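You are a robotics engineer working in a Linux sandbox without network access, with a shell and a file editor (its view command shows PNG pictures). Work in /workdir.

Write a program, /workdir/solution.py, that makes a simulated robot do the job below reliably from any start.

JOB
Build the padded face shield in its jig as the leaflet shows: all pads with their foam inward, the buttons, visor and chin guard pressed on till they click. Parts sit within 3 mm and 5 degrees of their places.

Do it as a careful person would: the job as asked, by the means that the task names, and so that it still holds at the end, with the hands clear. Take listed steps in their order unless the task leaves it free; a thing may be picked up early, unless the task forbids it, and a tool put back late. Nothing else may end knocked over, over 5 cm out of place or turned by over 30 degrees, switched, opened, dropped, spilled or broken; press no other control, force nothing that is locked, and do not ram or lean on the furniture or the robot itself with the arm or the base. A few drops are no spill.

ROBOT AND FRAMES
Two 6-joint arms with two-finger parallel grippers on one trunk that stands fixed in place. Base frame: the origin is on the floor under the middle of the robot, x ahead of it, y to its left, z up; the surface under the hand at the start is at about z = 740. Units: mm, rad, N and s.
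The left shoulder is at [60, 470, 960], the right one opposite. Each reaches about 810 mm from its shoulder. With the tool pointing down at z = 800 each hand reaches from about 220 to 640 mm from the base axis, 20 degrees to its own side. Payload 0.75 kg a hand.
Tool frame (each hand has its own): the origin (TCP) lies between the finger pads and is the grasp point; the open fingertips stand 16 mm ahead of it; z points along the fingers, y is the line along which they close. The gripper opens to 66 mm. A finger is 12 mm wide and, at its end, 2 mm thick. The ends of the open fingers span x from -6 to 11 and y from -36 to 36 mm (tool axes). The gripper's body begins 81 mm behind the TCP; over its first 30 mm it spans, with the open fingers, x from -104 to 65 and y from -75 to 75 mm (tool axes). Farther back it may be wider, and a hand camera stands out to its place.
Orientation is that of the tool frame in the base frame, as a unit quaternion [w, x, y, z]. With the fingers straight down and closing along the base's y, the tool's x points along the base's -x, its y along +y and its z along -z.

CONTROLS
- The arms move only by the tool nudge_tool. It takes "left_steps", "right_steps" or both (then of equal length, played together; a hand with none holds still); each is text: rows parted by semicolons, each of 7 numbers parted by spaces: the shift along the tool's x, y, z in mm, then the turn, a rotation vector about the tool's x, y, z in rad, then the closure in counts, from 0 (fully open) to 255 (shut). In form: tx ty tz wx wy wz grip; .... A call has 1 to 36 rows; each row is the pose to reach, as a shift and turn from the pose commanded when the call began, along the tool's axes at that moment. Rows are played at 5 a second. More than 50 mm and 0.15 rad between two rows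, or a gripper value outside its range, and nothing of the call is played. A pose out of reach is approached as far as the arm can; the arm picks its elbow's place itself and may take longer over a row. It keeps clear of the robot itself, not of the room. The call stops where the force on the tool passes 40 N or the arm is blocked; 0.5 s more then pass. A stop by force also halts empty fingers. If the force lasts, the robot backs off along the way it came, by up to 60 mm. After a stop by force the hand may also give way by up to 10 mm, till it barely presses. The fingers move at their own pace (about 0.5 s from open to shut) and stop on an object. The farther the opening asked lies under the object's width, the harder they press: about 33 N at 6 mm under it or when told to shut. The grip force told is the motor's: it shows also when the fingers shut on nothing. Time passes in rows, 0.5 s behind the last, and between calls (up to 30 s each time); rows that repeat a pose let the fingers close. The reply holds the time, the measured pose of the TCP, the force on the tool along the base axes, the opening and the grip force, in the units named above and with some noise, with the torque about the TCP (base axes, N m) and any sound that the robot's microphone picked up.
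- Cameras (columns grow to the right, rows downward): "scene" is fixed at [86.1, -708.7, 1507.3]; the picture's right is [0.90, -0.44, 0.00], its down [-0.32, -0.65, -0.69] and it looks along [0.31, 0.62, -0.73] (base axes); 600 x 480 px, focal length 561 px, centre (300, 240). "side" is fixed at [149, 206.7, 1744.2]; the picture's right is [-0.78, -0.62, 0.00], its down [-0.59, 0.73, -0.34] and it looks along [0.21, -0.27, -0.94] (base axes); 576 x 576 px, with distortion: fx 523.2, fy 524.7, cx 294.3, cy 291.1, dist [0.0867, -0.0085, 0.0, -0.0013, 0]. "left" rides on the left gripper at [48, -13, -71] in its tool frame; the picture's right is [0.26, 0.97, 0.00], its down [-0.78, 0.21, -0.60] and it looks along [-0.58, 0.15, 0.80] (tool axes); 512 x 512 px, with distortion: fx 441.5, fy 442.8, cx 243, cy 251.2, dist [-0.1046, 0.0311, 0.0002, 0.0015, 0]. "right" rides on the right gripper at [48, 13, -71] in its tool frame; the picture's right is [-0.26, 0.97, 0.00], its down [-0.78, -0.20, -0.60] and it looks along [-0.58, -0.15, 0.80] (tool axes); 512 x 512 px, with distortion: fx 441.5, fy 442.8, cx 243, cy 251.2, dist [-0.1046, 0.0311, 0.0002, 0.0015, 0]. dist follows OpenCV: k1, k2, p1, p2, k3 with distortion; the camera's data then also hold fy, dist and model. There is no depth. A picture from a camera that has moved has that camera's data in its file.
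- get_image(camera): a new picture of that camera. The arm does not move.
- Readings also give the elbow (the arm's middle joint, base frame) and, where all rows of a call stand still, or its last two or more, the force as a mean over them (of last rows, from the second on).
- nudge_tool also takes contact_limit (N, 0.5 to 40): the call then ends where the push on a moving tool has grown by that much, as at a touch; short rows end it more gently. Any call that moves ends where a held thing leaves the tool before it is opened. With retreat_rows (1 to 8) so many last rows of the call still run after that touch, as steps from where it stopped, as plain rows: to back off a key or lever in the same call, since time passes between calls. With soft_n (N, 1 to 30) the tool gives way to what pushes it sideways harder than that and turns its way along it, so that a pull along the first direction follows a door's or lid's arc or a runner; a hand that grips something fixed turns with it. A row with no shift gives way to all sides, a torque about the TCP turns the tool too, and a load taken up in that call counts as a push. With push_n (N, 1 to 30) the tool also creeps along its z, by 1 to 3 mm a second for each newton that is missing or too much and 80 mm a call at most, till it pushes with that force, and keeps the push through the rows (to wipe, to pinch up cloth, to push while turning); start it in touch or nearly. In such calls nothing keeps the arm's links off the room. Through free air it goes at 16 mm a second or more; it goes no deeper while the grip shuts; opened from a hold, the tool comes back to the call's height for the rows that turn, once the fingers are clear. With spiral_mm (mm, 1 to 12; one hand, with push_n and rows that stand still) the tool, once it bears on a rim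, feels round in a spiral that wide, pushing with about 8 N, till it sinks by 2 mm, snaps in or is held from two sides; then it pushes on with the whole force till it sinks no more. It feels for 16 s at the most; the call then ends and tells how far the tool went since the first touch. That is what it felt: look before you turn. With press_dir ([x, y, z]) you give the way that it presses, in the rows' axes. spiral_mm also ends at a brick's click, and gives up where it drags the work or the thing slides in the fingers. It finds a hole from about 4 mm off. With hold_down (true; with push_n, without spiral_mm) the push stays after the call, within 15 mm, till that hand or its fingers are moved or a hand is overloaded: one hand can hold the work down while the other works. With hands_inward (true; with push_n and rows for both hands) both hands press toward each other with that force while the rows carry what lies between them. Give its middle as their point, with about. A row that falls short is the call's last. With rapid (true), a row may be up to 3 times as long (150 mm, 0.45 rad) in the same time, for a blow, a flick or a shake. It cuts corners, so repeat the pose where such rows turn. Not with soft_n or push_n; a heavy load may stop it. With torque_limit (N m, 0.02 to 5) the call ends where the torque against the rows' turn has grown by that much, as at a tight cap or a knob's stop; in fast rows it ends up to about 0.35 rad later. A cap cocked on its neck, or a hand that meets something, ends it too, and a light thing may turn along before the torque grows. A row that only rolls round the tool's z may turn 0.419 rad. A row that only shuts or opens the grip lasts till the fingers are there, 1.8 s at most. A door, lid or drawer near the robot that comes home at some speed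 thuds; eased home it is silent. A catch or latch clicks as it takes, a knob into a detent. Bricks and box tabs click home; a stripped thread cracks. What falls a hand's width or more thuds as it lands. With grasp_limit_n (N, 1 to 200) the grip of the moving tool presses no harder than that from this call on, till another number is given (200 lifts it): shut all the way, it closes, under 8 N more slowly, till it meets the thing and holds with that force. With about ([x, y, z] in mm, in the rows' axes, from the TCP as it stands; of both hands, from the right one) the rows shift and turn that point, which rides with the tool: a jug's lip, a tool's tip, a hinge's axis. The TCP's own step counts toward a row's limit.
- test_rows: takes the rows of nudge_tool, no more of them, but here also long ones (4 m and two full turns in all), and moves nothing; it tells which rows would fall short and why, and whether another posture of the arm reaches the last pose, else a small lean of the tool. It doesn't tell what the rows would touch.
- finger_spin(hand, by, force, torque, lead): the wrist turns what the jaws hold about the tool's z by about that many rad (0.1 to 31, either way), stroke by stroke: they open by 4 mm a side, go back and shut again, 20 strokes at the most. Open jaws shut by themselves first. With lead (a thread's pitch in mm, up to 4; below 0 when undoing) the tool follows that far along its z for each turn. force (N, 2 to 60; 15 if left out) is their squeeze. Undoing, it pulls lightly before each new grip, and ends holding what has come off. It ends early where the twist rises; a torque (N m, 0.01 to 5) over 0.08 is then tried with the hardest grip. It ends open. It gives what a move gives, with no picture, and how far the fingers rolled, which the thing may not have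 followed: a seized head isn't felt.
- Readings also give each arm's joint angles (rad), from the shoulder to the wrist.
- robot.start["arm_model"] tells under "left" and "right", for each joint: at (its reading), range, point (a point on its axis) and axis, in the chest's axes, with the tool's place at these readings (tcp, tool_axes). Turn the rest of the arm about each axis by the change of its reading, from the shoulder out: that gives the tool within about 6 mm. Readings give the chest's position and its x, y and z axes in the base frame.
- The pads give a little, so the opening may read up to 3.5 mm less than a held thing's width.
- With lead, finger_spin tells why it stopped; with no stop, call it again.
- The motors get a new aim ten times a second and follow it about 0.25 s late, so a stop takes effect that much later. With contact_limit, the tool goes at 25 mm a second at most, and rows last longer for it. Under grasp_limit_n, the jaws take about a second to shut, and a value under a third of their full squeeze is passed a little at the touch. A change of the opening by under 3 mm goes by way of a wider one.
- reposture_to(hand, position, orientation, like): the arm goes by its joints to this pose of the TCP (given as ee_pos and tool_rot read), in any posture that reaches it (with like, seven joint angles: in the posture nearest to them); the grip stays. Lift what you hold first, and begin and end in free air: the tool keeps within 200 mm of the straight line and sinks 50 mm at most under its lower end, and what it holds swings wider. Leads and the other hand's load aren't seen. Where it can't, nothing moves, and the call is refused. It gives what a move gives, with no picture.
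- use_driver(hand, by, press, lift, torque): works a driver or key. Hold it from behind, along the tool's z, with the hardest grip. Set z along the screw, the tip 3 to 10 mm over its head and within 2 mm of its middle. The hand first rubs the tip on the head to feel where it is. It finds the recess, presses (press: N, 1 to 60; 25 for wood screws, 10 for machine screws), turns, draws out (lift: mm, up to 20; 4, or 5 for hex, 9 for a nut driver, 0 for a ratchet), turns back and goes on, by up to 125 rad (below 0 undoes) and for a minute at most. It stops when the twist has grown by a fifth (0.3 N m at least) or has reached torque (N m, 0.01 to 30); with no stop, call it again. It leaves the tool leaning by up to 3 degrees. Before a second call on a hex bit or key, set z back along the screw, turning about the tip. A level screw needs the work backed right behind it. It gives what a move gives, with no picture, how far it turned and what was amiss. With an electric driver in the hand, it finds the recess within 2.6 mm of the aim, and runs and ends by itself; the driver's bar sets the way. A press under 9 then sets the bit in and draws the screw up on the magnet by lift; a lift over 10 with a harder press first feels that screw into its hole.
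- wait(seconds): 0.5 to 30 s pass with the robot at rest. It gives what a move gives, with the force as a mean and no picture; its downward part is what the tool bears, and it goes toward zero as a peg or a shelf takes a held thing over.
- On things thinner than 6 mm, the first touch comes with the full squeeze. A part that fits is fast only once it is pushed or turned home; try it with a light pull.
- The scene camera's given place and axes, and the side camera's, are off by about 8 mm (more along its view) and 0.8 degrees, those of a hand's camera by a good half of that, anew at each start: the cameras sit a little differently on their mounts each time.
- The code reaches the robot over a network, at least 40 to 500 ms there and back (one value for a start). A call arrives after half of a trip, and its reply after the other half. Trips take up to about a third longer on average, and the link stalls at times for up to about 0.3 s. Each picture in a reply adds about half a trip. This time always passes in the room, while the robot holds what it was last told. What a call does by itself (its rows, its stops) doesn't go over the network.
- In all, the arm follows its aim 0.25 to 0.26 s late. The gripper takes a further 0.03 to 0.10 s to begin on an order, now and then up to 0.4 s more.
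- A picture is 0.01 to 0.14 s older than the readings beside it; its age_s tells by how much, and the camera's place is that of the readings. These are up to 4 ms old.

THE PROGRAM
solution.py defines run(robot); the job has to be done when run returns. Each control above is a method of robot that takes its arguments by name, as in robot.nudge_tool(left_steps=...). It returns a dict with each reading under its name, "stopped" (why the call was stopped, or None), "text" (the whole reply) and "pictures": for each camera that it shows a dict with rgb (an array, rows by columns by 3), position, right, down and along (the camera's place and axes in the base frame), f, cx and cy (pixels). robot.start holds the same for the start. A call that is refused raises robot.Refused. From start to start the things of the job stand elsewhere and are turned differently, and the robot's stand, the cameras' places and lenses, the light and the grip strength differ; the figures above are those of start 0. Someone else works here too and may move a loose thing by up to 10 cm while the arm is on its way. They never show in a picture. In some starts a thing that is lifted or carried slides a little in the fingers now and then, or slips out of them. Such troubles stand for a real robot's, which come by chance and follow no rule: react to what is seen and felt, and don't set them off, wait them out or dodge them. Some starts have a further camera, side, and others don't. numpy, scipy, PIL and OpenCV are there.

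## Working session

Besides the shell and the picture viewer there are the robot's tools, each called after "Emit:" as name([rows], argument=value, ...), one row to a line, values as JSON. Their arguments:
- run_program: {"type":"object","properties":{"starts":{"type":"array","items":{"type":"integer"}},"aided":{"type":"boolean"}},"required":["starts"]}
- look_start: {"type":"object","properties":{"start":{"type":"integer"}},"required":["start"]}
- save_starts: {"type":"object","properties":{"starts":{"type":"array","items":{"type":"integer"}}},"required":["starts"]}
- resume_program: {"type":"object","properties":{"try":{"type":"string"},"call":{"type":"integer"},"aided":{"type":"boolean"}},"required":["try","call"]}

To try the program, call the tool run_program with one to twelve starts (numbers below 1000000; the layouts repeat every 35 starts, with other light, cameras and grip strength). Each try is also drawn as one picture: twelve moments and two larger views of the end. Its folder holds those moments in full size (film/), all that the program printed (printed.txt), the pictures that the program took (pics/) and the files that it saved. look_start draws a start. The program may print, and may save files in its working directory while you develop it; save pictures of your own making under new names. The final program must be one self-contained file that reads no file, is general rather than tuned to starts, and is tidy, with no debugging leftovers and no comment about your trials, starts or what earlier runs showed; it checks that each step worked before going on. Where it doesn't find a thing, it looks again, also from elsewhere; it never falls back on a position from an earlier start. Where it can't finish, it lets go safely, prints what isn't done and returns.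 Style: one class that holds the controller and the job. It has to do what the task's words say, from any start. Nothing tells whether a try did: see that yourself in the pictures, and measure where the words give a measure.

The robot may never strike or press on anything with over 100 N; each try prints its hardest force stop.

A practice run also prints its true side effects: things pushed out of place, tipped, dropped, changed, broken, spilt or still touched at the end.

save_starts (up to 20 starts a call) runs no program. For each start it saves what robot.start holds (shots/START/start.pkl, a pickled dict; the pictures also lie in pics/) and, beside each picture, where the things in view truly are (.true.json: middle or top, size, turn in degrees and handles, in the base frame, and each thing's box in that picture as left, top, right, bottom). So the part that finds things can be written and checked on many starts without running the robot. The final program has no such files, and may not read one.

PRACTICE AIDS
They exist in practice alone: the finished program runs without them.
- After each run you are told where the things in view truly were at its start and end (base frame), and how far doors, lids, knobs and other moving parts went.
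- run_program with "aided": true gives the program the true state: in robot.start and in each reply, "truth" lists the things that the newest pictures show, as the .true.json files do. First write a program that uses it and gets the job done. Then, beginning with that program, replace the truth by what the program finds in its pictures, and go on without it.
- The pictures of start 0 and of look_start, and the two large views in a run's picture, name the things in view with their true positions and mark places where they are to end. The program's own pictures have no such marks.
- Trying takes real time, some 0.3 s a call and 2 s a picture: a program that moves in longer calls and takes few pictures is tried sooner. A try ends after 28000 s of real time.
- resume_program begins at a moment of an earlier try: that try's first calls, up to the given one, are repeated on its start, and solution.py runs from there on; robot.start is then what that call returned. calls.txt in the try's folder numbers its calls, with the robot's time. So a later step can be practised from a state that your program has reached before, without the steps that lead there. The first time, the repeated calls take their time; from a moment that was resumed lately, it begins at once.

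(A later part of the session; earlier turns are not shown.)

```bash
cd /workdir; cat src/a_head.py src/b_solids.py src/c_parts.py
```

```text
"""Builds the padded face shield in its jig with two arms and their hand cameras.

The arms are soft and their readings are off, so everything is measured in pictures: models of the
parts are fitted to the edges that the hand cameras see, and one Kalman filter holds the errors of
the arms and cameras together with the poses of the parts.  Lengths are in mm, angles in rad.
"""

import contextlib
import functools
import itertools
from types import SimpleNamespace as Record

import cv2
import numpy as np
from scipy import ndimage
from scipy.spatial import ConvexHull, cKDTree
from scipy.spatial.transform import Rotation

TABLE = 740.0


# ---------------------------------------------------------------- poses (4 x 4, single or stacked)

def pose(position=(0, 0, 0), axes=np.eye(3)):
    stack = np.broadcast_shapes(np.shape(position)[:-1], np.shape(axes)[:-2])
    matrix = np.zeros(stack + (4, 4))
    matrix[..., :3, :3], matrix[..., :3, 3], matrix[..., 3, 3] = axes, position, 1
    return matrix


def shift(x, y, z):
    return pose(np.stack(np.broadcast_arrays(x, y, z), -1))


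def turn(axis, angle):
    """A pure turn about axis 0, 1 or 2."""
    i, j = (axis + 1) % 3, (axis + 2) % 3
    matrix = np.tile(np.eye(4), np.shape(angle) + (1, 1))
    matrix[..., i, i] = matrix[..., j, j] = np.cos(angle)
    matrix[..., j, i], matrix[..., i, j] = np.sin(angle), -np.sin(angle)
    return matrix


def flat(x, y, z=0.0, yaw=0.0):
    return shift(x, y, z) @ turn(2, yaw)


def inverse(matrix):
    axes = np.swapaxes(matrix[..., :3, :3], -1, -2)
    return pose(-(axes @ matrix[..., :3, 3:])[..., 0], axes)


def twist(vector):
    """The pose given by a shift and a rotation vector."""
    vector = np.array(vector, float)
    axes = Rotation.from_rotvec(vector[..., 3:].reshape(-1, 3)).as_matrix()
    return pose(vector[..., :3], axes.reshape(vector.shape[:-1] + (3, 3)))


def untwist(matrix):
    turns = Rotation.from_matrix(matrix[..., :3, :3].reshape(-1, 3, 3)).as_rotvec()
    return np.concatenate([matrix[..., :3, 3], turns.reshape(matrix.shape[:-2] + (3,))], -1)


def adjoint(matrix):
    """Takes a small twist about this pose to the frame that the pose is given in."""
    axes = matrix[:3, :3]
    return np.block([[axes, np.cross(matrix[:3, 3], axes.T).T], [np.zeros((3, 3)), axes]])


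def carry(matrix, points):
    """Rows of points, moved by a pose."""
    axes = np.swapaxes(matrix[..., :3, :3], -1, -2)
    return np.asarray(points, float) @ axes + matrix[..., None, :3, 3]


def heading(matrix):
    return np.arctan2(matrix[..., 1, 0], matrix[..., 0, 0])


def tilt(matrix):
    return np.arccos(np.clip(matrix[..., 2, 2], -1, 1))


def norm(vector):
    return np.linalg.norm(vector, axis=-1)


def unit(vector):
    return vector / (norm(vector)[..., None] + 1e-12)


def dot(a, b):
    return np.einsum("...i,...i", a, b)


def grid(*axes):
    return np.stack(np.meshgrid(*axes, indexing="ij"), -1)


# ---------------------------------------------------------------- solids made of convex pieces

COLOURS = {"wood": (190, 150, 95), "board": (205, 203, 185), "blue": (25, 50, 105),
           "green": (25, 105, 35), "red": (140, 22, 18), "yellow": (170, 140, 15),
           "orange": (190, 85, 20), "black": (26, 22, 14), "white": (190, 182, 165),
           "finger": (22, 17, 8), "glass": (135, 125, 100)}
PAINTS = list(COLOURS)
WOOD, BOARD, BLACK, WHITE, FINGER, GLASS = map(
    PAINTS.index, ("wood", "board", "black", "white", "finger", "glass"))


def block(low, high, bevel=0.0):
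    """Corner points of a box with bevelled edges."""
    middle, half = np.add(low, high) / 2, np.subtract(high, low) / 2
    signs = np.array(list(itertools.product((-1, 1), repeat=3)))
    insets = bevel * (1 - np.eye(3)) if bevel else np.zeros((1, 3))
    return np.vstack([middle + signs * (half - inset) for inset in insets])


def bar(start, end, width, bottom, top, bevel=0.55):
    """A box that stands on the line between two points of the plane."""
    along = np.subtract(end, start)
    place = flat(*start, 0, np.arctan2(along[1], along[0]))
    return carry(place, block((0, -width / 2, bottom), (norm(along), width / 2, top), bevel))


def lathe(middle, profile, sides=20):
    """A round piece from (radius, height) pairs."""
    angles = np.arange(sides) * 2 * np.pi / sides
    return np.array([(middle[0] + r * np.cos(a), middle[1] + r * np.sin(a), z)
                     for r, z in profile for a in angles])


def arc(radii, heights, half_angle, count, centre=0.0):
    """A wall of straight pieces along an arc that bulges toward +x."""
    angles = np.linspace(-half_angle, half_angle, count + 1)
    return [np.array([(centre + r * np.cos(a), r * np.sin(a), z)
                      for r, z, a in itertools.product(radii, heights, ends)])
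            for ends in zip(angles, angles[1:])]


def mirrored(pieces):
    return list(pieces) + [piece * (1, -1, 1) for piece in pieces]


def thinned(points, spacing):
    return points[np.unique(np.round(points / spacing), axis=0, return_index=True)[1]]


def convex(points):
    """Corners and planes of the points' hull, the plane of the largest face first."""
    hull = ConvexHull(points)
    a, b, c = points[hull.simplices.T]
    planes, face = np.unique(hull.equations.round(5), axis=0, return_inverse=True)
    areas = np.bincount(face.ravel(), norm(np.cross(b - a, c - a)))
    return Record(corners=points[hull.vertices], planes=planes[np.argsort(-areas)])


def hull_edges(points, spacing):
    """Rows of: a point on an edge of the hull, the edge's way, the normals of its two faces."""
    hull, rows = ConvexHull(points), []
    normals = hull.equations[:, :3]
    for i, k in itertools.product(range(len(normals)), range(3)):
        j = hull.neighbors[i, k]
        if j > i and normals[i] @ normals[j] < 0.9999:
            a, b = points[np.delete(hull.simplices[i], k)]
            count, way = max(1, round(norm(b - a) / spacing)), unit(b - a)
            rows += [(a + (b - a) * (n + 0.5) / count, way, normals[i], normals[j])
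                     for n in range(count)]
    return np.array(rows)


def solid(spacing, lowest_edge=-np.inf, **painted):
    """A model from lists of convex pieces, each under the name of its paint."""
    pieces = [piece for group in painted.values() for piece in group]
    paints = np.array([PAINTS.index(paint) for paint, group in painted.items() for _ in group])
    planes = [convex(piece).planes for piece in pieces]
    middles = np.array([(piece.min(0) + piece.max(0)) / 2 for piece in pieces])
    edges = [hull_edges(piece, spacing) for piece in pieces]
    edge_paints, edges = np.repeat(paints, [len(rows) for rows in edges]), np.vstack(edges)
    used = edges[:, 0, 2] > lowest_edge
    return Record(pieces=pieces, paints=paints, middles=middles, hull=convex(np.vstack(pieces)),
                  radii=np.array([norm(p - middle).max() for p, middle in zip(pieces, middles)]),
                  planes=np.array([np.resize(p, (max(map(len, planes)), 4)) for p in planes], "f4"),
                  points=edges[used, 0], ways=edges[used, 1], faces=edges[used, 2:],
                  edge_paints=edge_paints[used], cloud=thinned(edges[:, 0], 1.3 * spacing))


def cast(bodies, rays):
    """Depth, paint and index of the first body on each ray; bodies: (solid, pose in the camera)."""
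    depth, ways = np.full(len(rays), np.inf), unit(rays)
    paint, owner = np.zeros(len(rays), int), np.full(len(rays), -1)
    for index, (body, place) in enumerate(bodies):
        middles = carry(place, body.middles)
        ray, piece = np.nonzero(ways @ middles.T > np.sqrt(np.maximum(
            dot(middles, middles) - body.radii ** 2, 0)) - 1e3 * (norm(middles) < body.radii))
        planes = (body.planes @ inverse(place)).astype("f4").T
        for some in (planes[:, :6], planes) if len(ray) else ():
            (x, y, z, outside), (u, v, w) = some.take(piece, 2), rays.T.astype("f4").take(ray, 1)
            slope = x * u + y * v + z * w
            crossing = -outside / np.where(slope == 0, 1e-9, slope)
            enter = np.where(slope < 0, crossing, 0).max(0)
            hits = enter < np.minimum(np.where(slope < 0, np.inf, crossing).min(0), depth[ray])
            hits = np.flatnonzero(hits)[np.argsort(-enter[hits])]
            ray, piece, enter = ray[hits], piece[hits], enter[hits]
        if len(ray):
            depth[ray], paint[ray], owner[ray] = enter, body.paints[piece], index
    return depth, paint, owner


def distance_to(shape, places, cloud, cap=30.0):
    """How near the cloud of points comes to a convex shape, at each of its places."""
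    corners = carry(places, shape.corners)
    low, high = corners.min(1) - cap, corners.max(1) + cap
    cloud = cloud[((cloud > low.min(0)) & (cloud < high.max(0))).all(1)]
    i, j = np.nonzero(((cloud > low[:, None]) & (cloud < high[:, None])).all(2))
    local = np.einsum("nk,nkj->nj", cloud[j] - places[i, :3, 3], places[i, :3, :3])
    least = np.full(len(places), cap)
    np.minimum.at(least, i, (local @ shape.planes[:, :3].T + shape.planes[:, 3]).max(1))
    return least


# ---------------------------------------------------------------- the jig and the parts

PLATE = 8.0                       # thickness of the jig's plate
RADIUS = 96.4                     # of the frame's channel and the chin guard
PIN, BEND, BROW = np.array([(-68.0, 72.0), (33.9, 72.0), (76.0, 30.0)])
DIAGONAL = (BEND + BROW) / 2
STRAP_BACK = -37.9
CLIP_ROOF = 13.9                  # the height in a pad at which it rests on the band


def jig_solid():
    def guide(x, y, yaw):
        profile = ((0, 0), (0, 3.2), (2.8, 7.4), (8.7, 7.4), (8.7, 0))
        points = [(a, b, z) for a, z in profile for b in (-6.9, 6.9)]
        return carry(flat(x, y, PLATE, yaw), points)

    support = block((-115.4, 21.15, PLATE), (-99.7, 28.85, PLATE + 7.8), 1.3)
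    return solid(2.0, lowest_edge=3.0, board=[block((-122.5, -110, 0), (122.5, 110, PLATE), 1.5)],
                 red=[guide(103.7, 0, 0)]
                 + mirrored([guide(-37.5, 74.5, np.pi / 2), guide(-77.9, 72, np.pi), support]))


def nubs(middle, way, top):
    """The two stops on a band between which a pad sits."""
    return [bar(middle + side * 7.9 * unit(way), middle + side * 11.8 * unit(way), 3.3, top - 1,
                top + 2.8) for side in (-1, 1)]


def frame_solid():
    def strut(start, angle):
        return bar(start, (4 + 94.4 * np.cos(angle), 94.4 * np.sin(angle)), 3.6, 0, 8.1)

    half = [bar((-54.4, 72), BEND, 3.3, 0, 16), bar(PIN, (-52.4, 72), 3.3, 0, 7.8),
            bar(BEND, BROW, 3.3, 0, 16), *nubs(DIAGONAL, BROW - BEND, 16),
            *nubs(np.array([4.0, 72.0]), BEND - PIN, 16), strut(BEND, 1.177), strut(BROW, 0.394),
            lathe(PIN, ((6.5, 0), (7.3, 0.8), (7.3, 7), (6.5, 7.8))),
            lathe(PIN, ((2.8, 3), (2.8, 25.6), (1.6, 26.8)), 12),
            carry(flat(4, 0, 0, 1.221), block((RADIUS - 3.6, 1.35, 0), (RADIUS + 3.7, 4.2, 11.2)))]
    channel = [piece for radii, top in (((-3.6, -2.6), 17.3), ((2.4, 3.5), 13.4), ((-3, 3), 3))
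               for piece in arc(np.add(radii, RADIUS), (0, top), 1.221, 10, 4)]
    brow = [bar(BROW * (1, -1), BROW, 3.3, 0, 16), *nubs(BROW * (1, 0), BROW * (0, 1), 16)]
    return solid(2.0, blue=mirrored(half) + brow + channel)


def strap_solid():
    ring, bend = np.array([0.0, 72.0]), np.array([STRAP_BACK, 33.0])
    half = [bar(ring + 5 * unit(bend - ring), bend, 3.2, 0, 11.8), lathe(ring, ((7.3, 0), (7.3, 12)))]
    back = [bar(bend * (1, -1), bend, 3.2, 0, 11.8), *nubs(bend * (1, 0), ring, 11.8)]
    return solid(1.5, green=mirrored(half) + back)


def pad_solid(half_length, paint):
    """The clip's middle is the origin; the foam is on the +y side."""
    clip = [block((-6.8, -3.9, CLIP_ROOF), (6.8, 3.9, 17.6), 0.45),
            *mirrored([block((-6.8, 1.9, 4), (6.8, 3.9, 16))])]
    foam = [block((-half_length, 3.9, 0), (half_length, 14, 17), 2.05)]
    return solid(1.0, white=clip, **{paint: foam})


def button_solid():
    return solid(1.0, red=[lathe((0, 0), ((8.5, 0), (8.5, 12), (7.7, 12.8)), 40)])


def visor_solid():
    return solid(3.0, glass=arc((95.4, 96.6), (-0.3, 160.3), 1.222, 30, -RADIUS))


def guard_solid():
    return solid(1.5, orange=arc((RADIUS - 3.86, RADIUS + 3.86), (0, 14.9), 0.733, 6, -RADIUS))


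def grips(spots, height, lowest, spins=(0,), skews=()):
    """Ways to hold a part. Spots: x, y, the yaw of the fingers' plane, the width, the opening, a cost.

    The fingers lean about their closing line, pass through the spot at this height and end just
    above the lowest level. A round part may be held at any of the spins about its axis. A light
    part may be taken askew across its narrow side: the fingers turn it square as they close.
    """
    rows = np.array([(*spot, flip, lean) for spot in spots for flip in (0, np.pi)
                     for lean in np.radians(np.arange(-49, 50, 7))])
    x, y, yaw, width, opening, cost, flip, lean = rows.T
    beyond = (height - lowest - 5 * np.abs(np.sin(lean))) / np.cos(lean)
    tools = (flat(x, y, height, yaw + flip + np.array([*spins, *skews])[:, None])
             @ turn(1, np.pi + lean) @ shift(-3, 0, beyond - 16))
    return Record(tools=tools, square=len(spins), width=width, opening=opening,
                  cost=cost + (lean / 0.6) ** 2, skew_cost=np.where(width == width.min(), 5, np.inf))


def on_arc(angles, radius, width, opening):
    return [(radius * np.cos(a) - RADIUS, radius * np.sin(a), a + np.pi / 2, width, opening,
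             3 * a * a)
            for a in angles]


def both_sides(spots):
    return spots + [(x, -y, -yaw, *rest) for x, y, yaw, *rest in spots]


def kind(body, paint, area, count=1, landmark=False, arched=False, in_view=0.8, tipped=(), **handling):
    """Area: about how much of its paint shows from above. Landmarks are tracked in every picture.

    Tipped: how else than upright it may come to rest when it falls off its seat.
    """
    return Record(solid=body, paint=paint, area=area, count=count, landmark=landmark, arched=arched,
                  in_view=in_view, rests=[np.eye(4), *tipped], **handling)


def pad_kind(half_length, paint, count):
    """It is held across its clip or by the ends of its foam; when it lies on that, near the clip."""
    spots = [(0, 5, 0, 18, 30, 0)] + [(0, y, np.pi / 2, 2 * half_length, 2 * half_length + 12, cost)
                                      for y, cost in ((11.5, 2), (4, 20))]
    return kind(pad_solid(half_length, paint), paint, 28 * half_length, count,
                tipped=[shift(0, 10, 14) @ turn(0, -np.pi / 2)],
                grips=grips(spots, 11, 4, skews=(-0.3, 0.3)), keys=[(-7, 0, 3), (7, 0, 3)])


def part_kinds():
    """For each kind: its model, how it may be held, and the points that have to meet their places."""
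    frame_spots = both_sides([(x, 72, 0, 3.3, 18, 1) for x in (-16, 4, 20)]
                             + [(*DIAGONAL, -np.pi / 4, 3.3, 14, 0)]) + [(76, 0, np.pi / 2, 3.3, 14, 0)]
    strap_spots = both_sides([(-20, 51.4, 0.8, 3.2, 18, 1), (STRAP_BACK, 0, np.pi / 2, 3.2, 18, 0)])[:3]
    return {
        "jig": kind(jig_solid(), "board", 45000, landmark=True, in_view=0.6),
        "frame": kind(frame_solid(), "blue", 4000, landmark=True, grips=grips(frame_spots, 10, 3),
                      keys=[(104, 0, 0), (-68, 72, 0), (-68, -72, 0)]),
        "strap": kind(strap_solid(), "green", 1400, landmark=True, in_view=0.9,
                      grips=grips(strap_spots, 8, 2),
                      keys=[(0, 72, 0), (0, -72, 0), (STRAP_BACK, 0, 0)]),
        "button": kind(button_solid(), "red", 330, 2, keys=[(0, 0, 0)],
                       grips=grips([(0, 0, 0, 17, 30, 0)], 8, 2.5, np.arange(6) * np.pi / 6)),
        "wide pad": pad_kind(18, "black", 4),
        "temple pad": pad_kind(12, "yellow", 2),
        "visor": kind(visor_solid(), "glass", 11000, arched=True,
                      grips=grips(on_arc(np.linspace(-0.9, 0.9, 7), 96, 1.5, 22), 150, 141),
                      keys=[(0, 0, 0), (-63, 90, 0), (-63, -90, 0)]),
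        "chin guard": kind(guard_solid(), "orange", 1900, arched=True, in_view=0.9,
                           grips=grips(on_arc(np.linspace(-0.61, 0.61, 6), 95.7, 7.7, 22), 9, 2.5),
                           keys=[(0, 0, 0), (-25, 64, 0), (-25, -64, 0)])}


def leaflet_steps():
    """Each part with what it sits on, and its pose there.

    Gate: the height above that pose at which it has to be in line to go on.
    Inside: the height below which it cannot be resting on anything but its seat any more.
    Entry: where, from that pose, it has most room on its way down.
    Snap: the most force that a part which snaps on may be given.
    Rubs: how far it is pushed to and fro to find its place between two stops.
    Cants: poses from which it falls into place when it is let go; they lengthen the arm's reach.
    """
    def seat(name, base, place, gate, inside=None, entry=(0, 0, 0), snap=0, rubs=(), cants=(),
             doubt=0.6, hover=18, play=2.2):
        return Record(name=name, base=base, place=place, gate=gate, inside=inside or gate - 3,
                      entry=shift(*entry), snap=snap, rubs=rubs, cants=[np.eye(4), *cants],
                      doubt=doubt, hover=hover, play=play, part=None, tries=0)

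    def pad(name, base, band, middle, yaw):
        corners = {end: shift(6.8 * end, 0, CLIP_ROOF) for end in (-1, 1)}
        cants = [corner @ turn(1, end * angle) @ inverse(corner)
                 for end, corner in corners.items() for angle in (0.09, 0.18, 0.27)]
        return seat(name, base, flat(*middle, band - CLIP_ROOF, yaw), 9.9,
                    rubs=(2.5, -2.5, 4.5, -4.5, 6.5, -6.5, 0), cants=cants)

    return [seat("frame", "jig", shift(-1.5, 0, PLATE), 7.4, doubt=1.3),
            seat("strap", "frame", shift(PIN[0], 0, 7.8), 19, inside=11.3, play=5),
            *[seat("button", "frame", shift(PIN[0], side * PIN[1], 19.8), 7, snap=13)
              for side in (1, -1)],
            pad("wide pad", "frame", 16, (BROW[0], 0), np.pi / 2),
            pad("wide pad", "frame", 16, DIAGONAL, 3 * np.pi / 4),
            pad("wide pad", "frame", 16, DIAGONAL * (1, -1), np.pi / 4),
            pad("wide pad", "strap", 11.8, (STRAP_BACK, 0), -np.pi / 2),
            pad("temple pad", "frame", 16, (4, 72), np.pi),
            pad("temple pad", "frame", 16, (4, -72), 0),
            seat("visor", "frame", shift(4 + RADIUS, 0, 3), 14.3, inside=5, entry=(0.6, 0, 0),
                 snap=16, hover=43),
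            seat("chin guard", "visor", shift(0, 0, 152), 8, snap=16)]
```

```bash
cd /workdir; cat src/g_class.py
```

```text
# ---------------------------------------------------------------- the controller and the job

ON_TABLE = (0.15, 0.002)          # how far a resting part may be off in height and in tilt
MODEL_ERROR = np.diag(np.repeat((0.12, 0.0012), 3) ** 2)
JOLT = np.array([0.5, 0.1, 0.5, 0.005, 0.03, 0.005])  # how far a part may shift in the fingers
SLIDE = np.array([4, 0.5, 4, 0.03, 0.2, 0.03])        # and how far it may slide there
KNOCK = np.array([3, 3, 3, 0.03, 0.03, 0.04])         # how far a fitted part may be knocked
ASTRAY = np.repeat((3, 0.1), 3)                       # and how far one may land from its seat
SUBSETS = np.array(list(itertools.product((False, True), repeat=6)))
SCATTER = np.array([0.12, 0.12, 0.3, 0.12, 0.12, 0.12])   # of a joint's landing, in its friction
RELEASES = np.array([6.0, 8.0, 10.0])                 # by which the fingers may open to let go
WIDER = np.array([0.0, 5.0, 10.0])                    # by which they may open more than a grip needs
BEARING = 20.0                    # an upward force that is more than the joints' friction
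APPROACH = np.array([0, 35, 70])[:, None, None]     # heights at which a grip is checked
PLATE_GRID = grid(np.linspace(-120, 120, 13), np.linspace(-120, 120, 13), [0]).reshape(-1, 3)
QUARTERS = np.array([(330, -200), (330, -470), (620, -470), (620, -200), (330, 280), (620, 280)])
RASTER = grid((450, 300, 600), np.arange(-500, 401, 150)).reshape(-1, 2)
LOW_THINGS = TABLE + 12           # the level that a hand on its way takes for the ground
AWKWARD = 12                      # the cost of a carry above which a stopover is considered
HOPELESS = 100                    # the cost of what cannot be done
MOST_STOPOVERS = 4                # for one part
MOST_SETBACKS = 8                 # in one step
MOST_ATTEMPTS = 80                # in the whole job
ASIDE = shift((0, 0, 0, 0, 1.2, 0, -1.2), (0, 0, 1.2, -1.2, 0, 0, 0), 0)   # tries at a gate
ARC_AXIS = shift(-RADIUS, 0, 0)   # of the visor and the chin guard, in their own frames
UPWARD = shift(0, 0, 1) - np.eye(4)


def require(condition, trouble):
    """Ends a step that has not worked."""
    if not condition:
        raise RuntimeError(trouble)


def raised(place, height):
    return place + np.multiply.outer(height, UPWARD)


def planar(distance, angle):
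    """The spread of a resting part that may be off by this distance and angle."""
    return np.array([distance, distance, ON_TABLE[0], ON_TABLE[1], ON_TABLE[1], angle])


def sideways_doubt(keys, spread):
    """How far a part's keys may be off across its own z, as a standard deviation."""
    slopes = np.array([adjoint(pose(-np.array(key)))[:2] for key in keys])
    return np.sqrt(np.linalg.eigvalsh(slopes @ spread @ slopes.transpose(0, 2, 1)).max())


def read_tool(reply, hand):
    axes = Rotation.from_quat(np.roll(reply[f"{hand}_tool_rot"], -1)).as_matrix()
    return pose(reply[f"{hand}_ee_pos"], axes)


def read_eye(picture):
    u, _, v = np.linalg.svd(np.transpose([picture[axis] for axis in ("right", "down", "along")]))
    return pose(picture["position"], u @ v)


class ShieldBuilder:
    """Finds the parts, and fits them one after the other as the leaflet shows."""

    def __init__(self, robot):
        self.robot, self.kinds = robot, part_kinds()
        self.state, self.spread = np.zeros(0), np.zeros((0, 0))
        self.things, self.seats, self.surveyed = [], leaflet_steps(), False
        self.leads, self.fallen = {}, {}      # by name: where to look for a thing; where one fell
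        self.snaps, self.setbacks, self.chance = 0, 0, np.random.default_rng(0)
        self.tops, self.clutter = MAP[..., -1, 2], np.zeros((0, 3))
        self.arms = [self.new_arm("left", -1), self.new_arm("right", 1)]

    # ------------------------------------------------------------ what is known

    def new_slot(self, spread):
        """Makes room in the filter for entries with these standard deviations."""
        slot = slice(len(self.state), len(self.state) + len(spread))
        self.state = np.pad(self.state, (0, len(spread)))
        self.spread = np.pad(self.spread, (0, len(spread)))
        self.spread[slot, slot] = np.diag(np.square(spread))
        return slot

    def new_arm(self, name, side):
        start = self.robot.start
        tool = read_tool(start, name)
        joints = backward(side, tool)
        return Record(name=name, side=side, slot=self.new_slot(ARM_SPREAD), joints=joints,
                      camera=inverse(tool) @ read_eye(start["pictures"][name]),
                      view=read_view(start["pictures"][name]), aim=joints - droop(joints),
                      aim_known=False, opening=OPEN, gap=start[f"{name}_finger_gap"], load=None,
                      least_gap=0, push=0, mounted=False, stations=[])

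    def new_thing(self, name, place, spread):
        thing = Record(slot=self.new_slot(spread), name=name, kind=self.kinds[name], place=place,
                       solid=self.kinds[name].solid, holder=None, base=None, fitted=False,
                       stopovers=0)
        self.things.append(thing)
        return thing

    def riders(self, base):
        """All that sits on a thing, the topmost first."""
        return [rider for thing in self.things if base and thing.base is base
                for rider in (*self.riders(thing), thing)]

    def forget(self, thing):
        for rider in self.riders(thing):
            self.forget(rider)
        for seat in self.seats:
            seat.part = None if seat.part is thing else seat.part
        self.leads[thing.name] = self.middle(thing)
        self.anchor(thing, thing.place)
        self.things.remove(thing)

    def named(self, name):
        return [thing for thing in self.things if thing.name == name]

    def links(self, arm, joints=None, state=None):
        """The true poses of the forearm and of the tool at these joint readings."""
        joints = arm.joints if joints is None else joints
        errors = (self.state if state is None else state)[..., arm.slot]
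        forearm, tool = forward(arm.side, joints + joint_errors(errors, joints))
        base = pose(shoulder(arm.side)) @ twist(errors[..., BASE]) @ pose(-shoulder(arm.side))
        return base @ forearm, base @ tool @ twist(errors[..., FLANGE] + errors[..., DRIFT])

    def tool(self, arm, joints=None, state=None):
        return self.links(arm, joints, state)[1]

    def eye(self, arm, joints=None, state=None):
        errors = (self.state if state is None else state)[..., arm.slot]
        return self.tool(arm, joints, state) @ arm.camera @ twist(errors[..., MOUNT])

    def postures(self, arm, tools):
        """The joint readings that put the tool truly at these poses, and their strain."""
        errors = self.state[arm.slot]
        base = pose(shoulder(arm.side)) @ twist(errors[BASE]) @ pose(-shoulder(arm.side))
        bare = inverse(base) @ tools @ inverse(twist(errors[FLANGE] + errors[DRIFT]))
        true = backward(arm.side, bare)
        joints = true - joint_errors(errors, true - joint_errors(errors, true))
        return joints, strain(arm.side, bare, joints)

    def where(self, thing, state=None):
        own = thing.place @ twist((self.state if state is None else state)[..., thing.slot])
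        if thing.holder:
            return self.tool(thing.holder, state=state) @ own
        return self.where(thing.base, state) @ own if thing.base else own

    def middle(self, thing):
        """The point of the table under a thing's middle."""
        return carry(self.where(thing), thing.solid.middles).mean(0)[:2]

    def anchor(self, thing, place, holder=None, base=None):
        """Forgets what was known of a thing's pose, and puts it in a hand, on a base or by itself."""
        thing.place, thing.holder, thing.base = place, holder, base
        self.state[thing.slot] = self.spread[thing.slot] = self.spread[:, thing.slot] = 0
        for arm in self.arms:
            if arm is holder or arm.load is thing:
                arm.load = thing if arm is holder else None

    def loosen(self, thing, spread, about=np.eye(4)):
        """Allows for a move of the thing, along and about the axes of a pose in its own frame."""
        moves = adjoint(about) * spread
        self.spread[thing.slot, thing.slot] += moves @ moves.T

    def linearised(self, function):
        """A pose that is a function of the filter's state, and its twist for each entry of that."""
        nudge, size = 1e-5, len(self.state)
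        poses = function(self.state + nudge * np.eye(size + 1, size, -1))
        return poses[0], untwist(inverse(poses[0]) @ poses[1:]).T / nudge

    def note_tool(self, arm, tool):
        """Takes in a reading of the tool's pose. What was learnt of its drift fades as it moves."""
        joints = backward(arm.side, tool)
        kept = np.exp(-norm(joints - arm.joints) / 0.5)
        drift = np.arange(len(self.state))[arm.slot][DRIFT]
        self.state[drift] *= kept
        self.spread[drift] *= kept
        self.spread[:, drift] *= kept
        self.spread[drift, drift] += (1 - kept ** 2) * DRIFT_SPREAD ** 2
        arm.joints = joints

    def note(self, reply):
        for arm in self.arms:
            self.note_tool(arm, read_tool(reply, arm.name))
            arm.gap = reply[f"{arm.name}_finger_gap"]
            arm.push = reply[f"{arm.name}_contact_force"][2]
            if f"({arm.name} hand): the held thing left" in reply["text"]:
                arm.least_gap = np.inf
        self.snaps += "snap" in reply["text"]
        return reply

    # ------------------------------------------------------------ looking

    def bodies(self, arm, without=None, joints=None):
        """All that this hand's camera may see, as solids with their poses in its frame."""
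        other = self.other(arm)
        forearm, tool = self.links(other)
        bodies = [(fingers_solid(round(arm.gap * 2) / 2), self.tool(arm, joints)),
                  (fingers_solid(round(other.gap * 2) / 2), tool), (HAND_SOLID, tool),
                  (FOREARM_SOLID, forearm)]
        bodies += [(thing.solid, self.where(thing)) for thing in self.things if thing is not without]
        to_eye = inverse(self.eye(arm, joints))
        return [(body, to_eye @ place) for body, place in bodies]

    def measure(self, arm, body, world_pose, others, tries=1, search=None, share=0.0):
        """Fits a body whose pose is a function of the filter's state, and learns from a good fit."""
        seen, slopes = self.linearised(lambda state: inverse(self.eye(arm, state=state))
                                       @ world_pose(state))
        shared = self.spread @ slopes.T
        search = slopes @ shared if search is None else search
        found = best_fit(arm.view, body, seen, search, others, tries)
        if found:
            found.good = found.good and found.share > share
        if found and found.good:
            soften = np.linalg.inv(np.eye(6) + found.told @ MODEL_ERROR)
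            told, pull = soften @ found.told, soften @ found.pull
            gain = shared @ np.linalg.inv(np.eye(6) + told @ slopes @ shared)
            self.state += gain @ pull
            self.spread -= gain @ told @ shared.T
            self.spread = (self.spread + self.spread.T) / 2
        return found

    def track(self, arm, thing, **how):
        """Whether the hand's newest picture shows the thing; None if it cannot tell."""
        others = self.bodies(arm, without=thing)
        found = self.measure(arm, thing.solid, lambda state: self.where(thing, state), others, **how)
        if found and thing.kind.landmark and thing.fitted and not how and found.surprise > SURPRISE:
            return self.refind(arm, thing, KNOCK)
        if found and thing.kind.arched and not (how or thing.fitted) and found.share < 0.88:
            if found.count > 35 and self.turn_along(arm, thing, others, found.count + 25):
                return self.track(arm, thing, tries=1)
        return found and found.good

    def turn_along(self, arm, thing, others, least):
        """Turns an arched part along its arc if at least so many points of its outline fit then.

        Most of them fit however it is turned; only its ends tell.
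        """
        seen, slopes = self.linearised(lambda state: inverse(self.eye(arm, state=state))
                                       @ self.where(thing, state))
        along = adjoint(ARC_AXIS) @ (0, 0, 0, 0, 0, 0.03)
        spread = slopes @ self.spread @ slopes.T + np.outer(along, along)
        turns = ARC_AXIS @ turn(2, np.arange(-5, 6) * 0.07) @ inverse(ARC_AXIS)
        fits = [fit(arm.view, thing.solid, seen @ move, spread, others) for move in turns]
        counts = [found.count if found and found.good and found.share > 0.85 else 0 for found in fits]
        if max(counts) >= least:
            error = twist(self.state[thing.slot])
            thing.place = thing.place @ error @ turns[np.argmax(counts)] @ inverse(error)
            self.loosen(thing, planar(1, 0.04), ARC_AXIS)
        return max(counts) >= least

    def snap(self, arm):
        picture = self.robot.get_image(camera=arm.name)["pictures"][arm.name]
        self.note_tool(arm, read_eye(picture) @ inverse(arm.camera))
        arm.view = read_view(picture, arm.view.wood)

    def look(self, arm, *wanted):
        """Takes a picture, and tracks these things and the landmarks in it. Tells which were seen."""
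        self.snap(arm)
        seen = [self.track(arm, thing) for thing in wanted]
        for thing in self.things:
            if thing not in wanted and not thing.holder and (thing.kind.landmark or not thing.base):
                self.track(arm, thing)
        return seen

    def refind(self, arm, thing, spread, about=np.eye(4)):
        """Searches the picture for a thing that may have moved. What was known holds if that fails."""
        before = self.spread.copy()
        self.loosen(thing, spread, about)
        found = self.track(arm, thing, tries=16, share=0.75)
        self.spread = self.spread if found else before
        return found

    def find_mount(self, arm):
        """Learns from the open fingers how the camera sits on the hand."""
        found = self.measure(arm, fingers_solid(OPEN), lambda state: self.tool(arm, state=state), [],
                             tries=24, share=0.85)
        arm.mounted = bool(found and found.good)

    def viewpoints(self, arm, target, distances, slants):
        """Clear postures in which the camera looks at a point, and how awkward each is."""
        way, slant, roll, far = grid(np.arange(12) * np.pi / 6, slants, np.arange(12) * np.pi / 6,
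                                     distances).reshape(-1, 4).T
        tools = (pose(target) @ turn(2, way) @ turn(1, np.pi - slant) @ turn(2, roll)
                 @ shift(0, 0, -far) @ inverse(arm.camera @ turn(0, 0.1)))
        joints, costs = self.postures(arm, tools)
        joints, costs = joints[costs < 3], costs[costs < 3]
        clear = self.path_room(arm, joints, self.obstacles(arm)) > 24 if len(joints) else []
        return joints[clear], costs[clear]

    def relation(self, thing, base):
        """A part's pose on a base, and its covariance."""
        relative, slopes = self.linearised(lambda state: inverse(self.where(base, state))
                                           @ self.where(thing, state))
        return relative, slopes @ self.spread @ slopes.T

    def watch(self, arm, thing, base):
        """Takes the camera to where it tells most about how a part lies over its base."""
        relative, spread = self.relation(thing, base)
        known = np.linalg.inv(spread + MODEL_ERROR)

        def doubt_after(joints):
            spread = 0
            for body, to_part in ((thing, np.eye(6)), (base, adjoint(inverse(relative)))):
                place = inverse(self.eye(arm, joints)) @ self.where(body)
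                slopes = outline(arm.view, body.solid, place, self.bodies(arm, body, joints)).slopes
                told = slopes.T @ slopes * (len(slopes) > 20) + np.diag(np.repeat((1e-3, 9), 3))
                spread += to_part @ (np.linalg.inv(told) + MODEL_ERROR) @ to_part.T
            return sideways_doubt(thing.kind.keys, np.linalg.inv(known + np.linalg.inv(spread)))

        target = carry(self.where(thing), thing.kind.keys).mean(0)
        distances = 0.25 * norm(thing.solid.hull.corners).max() + np.array([155, 195, 240, 295])
        joints, costs = self.viewpoints(arm, target, distances, (0.4, 0.75, 1.05, 1.3))
        costs[norm(self.eye(arm, joints)[:, :3, 3] - self.eye(arm)[:3, 3]) < 60] += 30
        some = self.chance.permutation(len(costs))[:36]
        best = sorted(some, key=lambda i: doubt_after(joints[i]) * (20 + costs[i]))[:4]
        return any(self.travel(arm, self.tool(arm, joints[i])) for i in best)

    # ------------------------------------------------------------ moving

    def play(self, arm, aims, pace=1.0):
        """Leads the arm's aim through these joint angles."""
        path = [arm.aim]
        for aim in np.clip(aims, -JOINT_LIMITS, JOINT_LIMITS):
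            tools = forward(arm.side, np.linspace(path[-1], aim, 21))[1]
            steps = 20 * untwist(inverse(tools[:-1]) @ tools[1:])
            rows = max(norm(steps[:, :3]).max() / 44, norm(steps[:, 3:]).max() / 0.13) / pace
            path += list(np.linspace(path[-1], aim, int(rows) + 2)[1:])
        closure = round(np.interp(arm.opening, *CLOSURES))
        for first in range(0, len(path) - 1, 18):
            tools = forward(arm.side, np.array(path[first:first + 19]))[1]
            rows = ";".join(" ".join(f"{value:.5f}" for value in row) + f" {closure}"
                            for row in untwist(inverse(tools[0]) @ tools[1:]))
            reply = self.note(self.robot.nudge_tool(**{f"{arm.name}_steps": rows}))
            arm.aim = path[first:first + 19][-1]
            if reply["stopped"] or "out of reach" in reply["text"]:
                arm.aim, arm.aim_known = arm.joints, False
                raise RuntimeError(f"the {arm.name} arm was stopped: {reply['stopped'] or 'out of reach'}")
        require(not self.has_dropped(arm), f"the {arm.name} hand has lost its part")

    def has_dropped(self, arm):
        return arm.load and arm.gap < arm.least_gap

    def reset_aim(self, arm):
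        """Gives the arm an absolute pose, so that its aim is known again. Needs free air."""
        tool = forward(arm.side, arm.aim)[1]
        self.note(self.robot.reposture_to(
            hand=arm.name, position=tool[:3, 3].tolist(), like=np.insert(arm.aim, 2, 0).tolist(),
            orientation=np.roll(Rotation.from_matrix(tool[:3, :3]).as_quat(), 1).tolist()))
        arm.aim_known = True

    def fingers(self, arm, opening):
        arm.opening = opening
        self.play(arm, [aim_for(arm.joints, 0)] * 3)

    def step(self, arm, change, push=0.0):
        """Turns the joints by this much, and pushes down with this force."""
        aim = aim_for(arm.joints, change) + give(arm.side, arm.joints, (0, 0, -push))
        self.play(arm, [aim], pace=0.4)

    def correction(self, arm, goal, keys):
        """The turns of the joints that bring the keys (points of the tool) nearest to the goal.

        A joint that is moved lands a little off, so only those are moved that are worth it.
        Gives the turns, and the size of the error that there is now.
        """
        joints = self.postures(arm, goal)[0]
        tools = self.tool(arm, np.vstack([joints + 1e-4 * np.eye(6), arm.joints]))
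        errors = (carry(tools, keys) - carry(goal, keys)) * (1, 1, 0.25) / np.sqrt(len(keys))
        errors = np.c_[errors.reshape(7, -1), 20 * untwist(inverse(goal) @ tools)[:, 3:]]
        slopes, off = errors[:6].T / 1e-4, arm.joints - joints
        changes = -(np.linalg.pinv(slopes * SUBSETS[:, None], 1e-6) @ (slopes @ off)) * SUBSETS
        scatter = SUBSETS * (0.0005 + SCATTER * stiction(joints)) * norm(slopes.T)
        costs = (norm((off + changes) @ slopes.T) ** 2 + norm(scatter) ** 2
                 + (10 * norm(changes + off * SUBSETS)) ** 2)
        return changes[np.argmin(costs)], norm(errors[6])

    def settle(self, arm, goal, keys, tolerance=0.45, rounds=8):
        """Brings the tool to the goal in free air. Gives the error that is left."""
        for done in range(rounds + 1):
            change, error = self.correction(arm, goal, keys)
            if error < tolerance or not change.any() or done == rounds or arm.push > BEARING:
                return error
            self.step(arm, change * (0.8 if error < 1.5 else 1))

    # ------------------------------------------------------------ keeping clear

    def other(self, arm):
        return self.arms[arm is self.arms[0]]

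    def obstacles(self, arm, without=None, arms=True):
        """Points on everything that this arm must not touch."""
        forearm, tool = self.links(self.other(arm))
        spared = [without, arm.load, *self.riders(arm.load)]
        clouds = [carry(self.where(thing), thing.solid.cloud) for thing in self.things
                  if thing not in spared]
        if not self.named("visor"):
            clouds.append(ROOF)
        if arms:
            clouds += [carry(tool, HAND_CLOUD), carry(forearm, FOREARM_CLOUD)]
        return np.vstack([self.clutter, *clouds])

    def room(self, arm, joints, opening, cloud):
        """For each posture, the free room round the fingers and round the rest of the arm."""
        forearm, tool = self.links(arm, joints)
        fingers = [distance_to(shape, tool, cloud) for shape in finger_shapes(round(opening))]
        bulk = [distance_to(FOREARM_SHAPE, forearm, cloud),
                room_to_body(arm.side, forward(arm.side, joints)[1])]
        for shape in HAND_SHAPES:
            bulk += [distance_to(shape, tool, cloud),
                     carry(tool, shape.corners)[..., 2].min(1) - TABLE - PLATE / 2]
        return np.min(fingers, 0), np.min(bulk, 0)

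    def roomiest(self, arm, joints, openings):
        """The opening that leaves the fingers most room in this posture."""
        cloud = self.obstacles(arm, arms=False)
        return max(openings, key=lambda opening: (
            self.room(arm, joints[None], opening, cloud)[0][0] + 0.2 * opening))

    def path_room(self, arm, joints, cloud):
        """The free room round the arm and its load at each posture."""
        tool = self.tool(arm, joints)
        rooms = [*self.room(arm, joints, arm.gap, cloud), carry(tool, [(3, 0, 16)])[:, 0, 2] - LOW_THINGS]
        if arm.load:
            places = tool @ inverse(self.tool(arm)) @ self.where(arm.load)
            hull = arm.load.solid.hull
            rooms += [distance_to(hull, places, cloud),
                      carry(places, hull.corners)[..., 2].min(1) - LOW_THINGS]
        return np.min(rooms, 0)

    def travel(self, arm, goal):
        """Takes the tool to a pose, rising on the way as far as is needed to stay clear."""
        cloud, here, end = self.obstacles(arm), self.tool(arm), self.postures(arm, goal)[0]
        wanted = min(20, *self.path_room(arm, np.array([arm.joints, end]), cloud) - 1)
        lowest, routes = min(here[2, 3], goal[2, 3]), []
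        for level in lowest + np.array([0, 30, 60, 100, 150, 200, 260, 330]):
            tops = [raised(p, max(level - p[2, 3], 0)) for p in (here, goal)]
            stops = [arm.joints, *self.postures(arm, np.array(tops))[0], end]
            path = np.vstack([np.linspace(a, b, int(abs(b - a).max() / 0.04) + 2)
                              for a, b in itertools.pairwise(stops)])
            routes.append((self.path_room(arm, path, cloud).min(), stops))
            if routes[-1][0] >= wanted:
                break
        room, stops = max(routes, key=lambda route: route[0])
        if room < min(wanted, 4):
            return False
        aims = [aim_for(a, b - a) for a, b in itertools.pairwise(stops) if abs(b - a).max() > 0.003]
        if aims:
            self.play(arm, aims, pace=0.7 if arm.load else 1.0)
        return True
```

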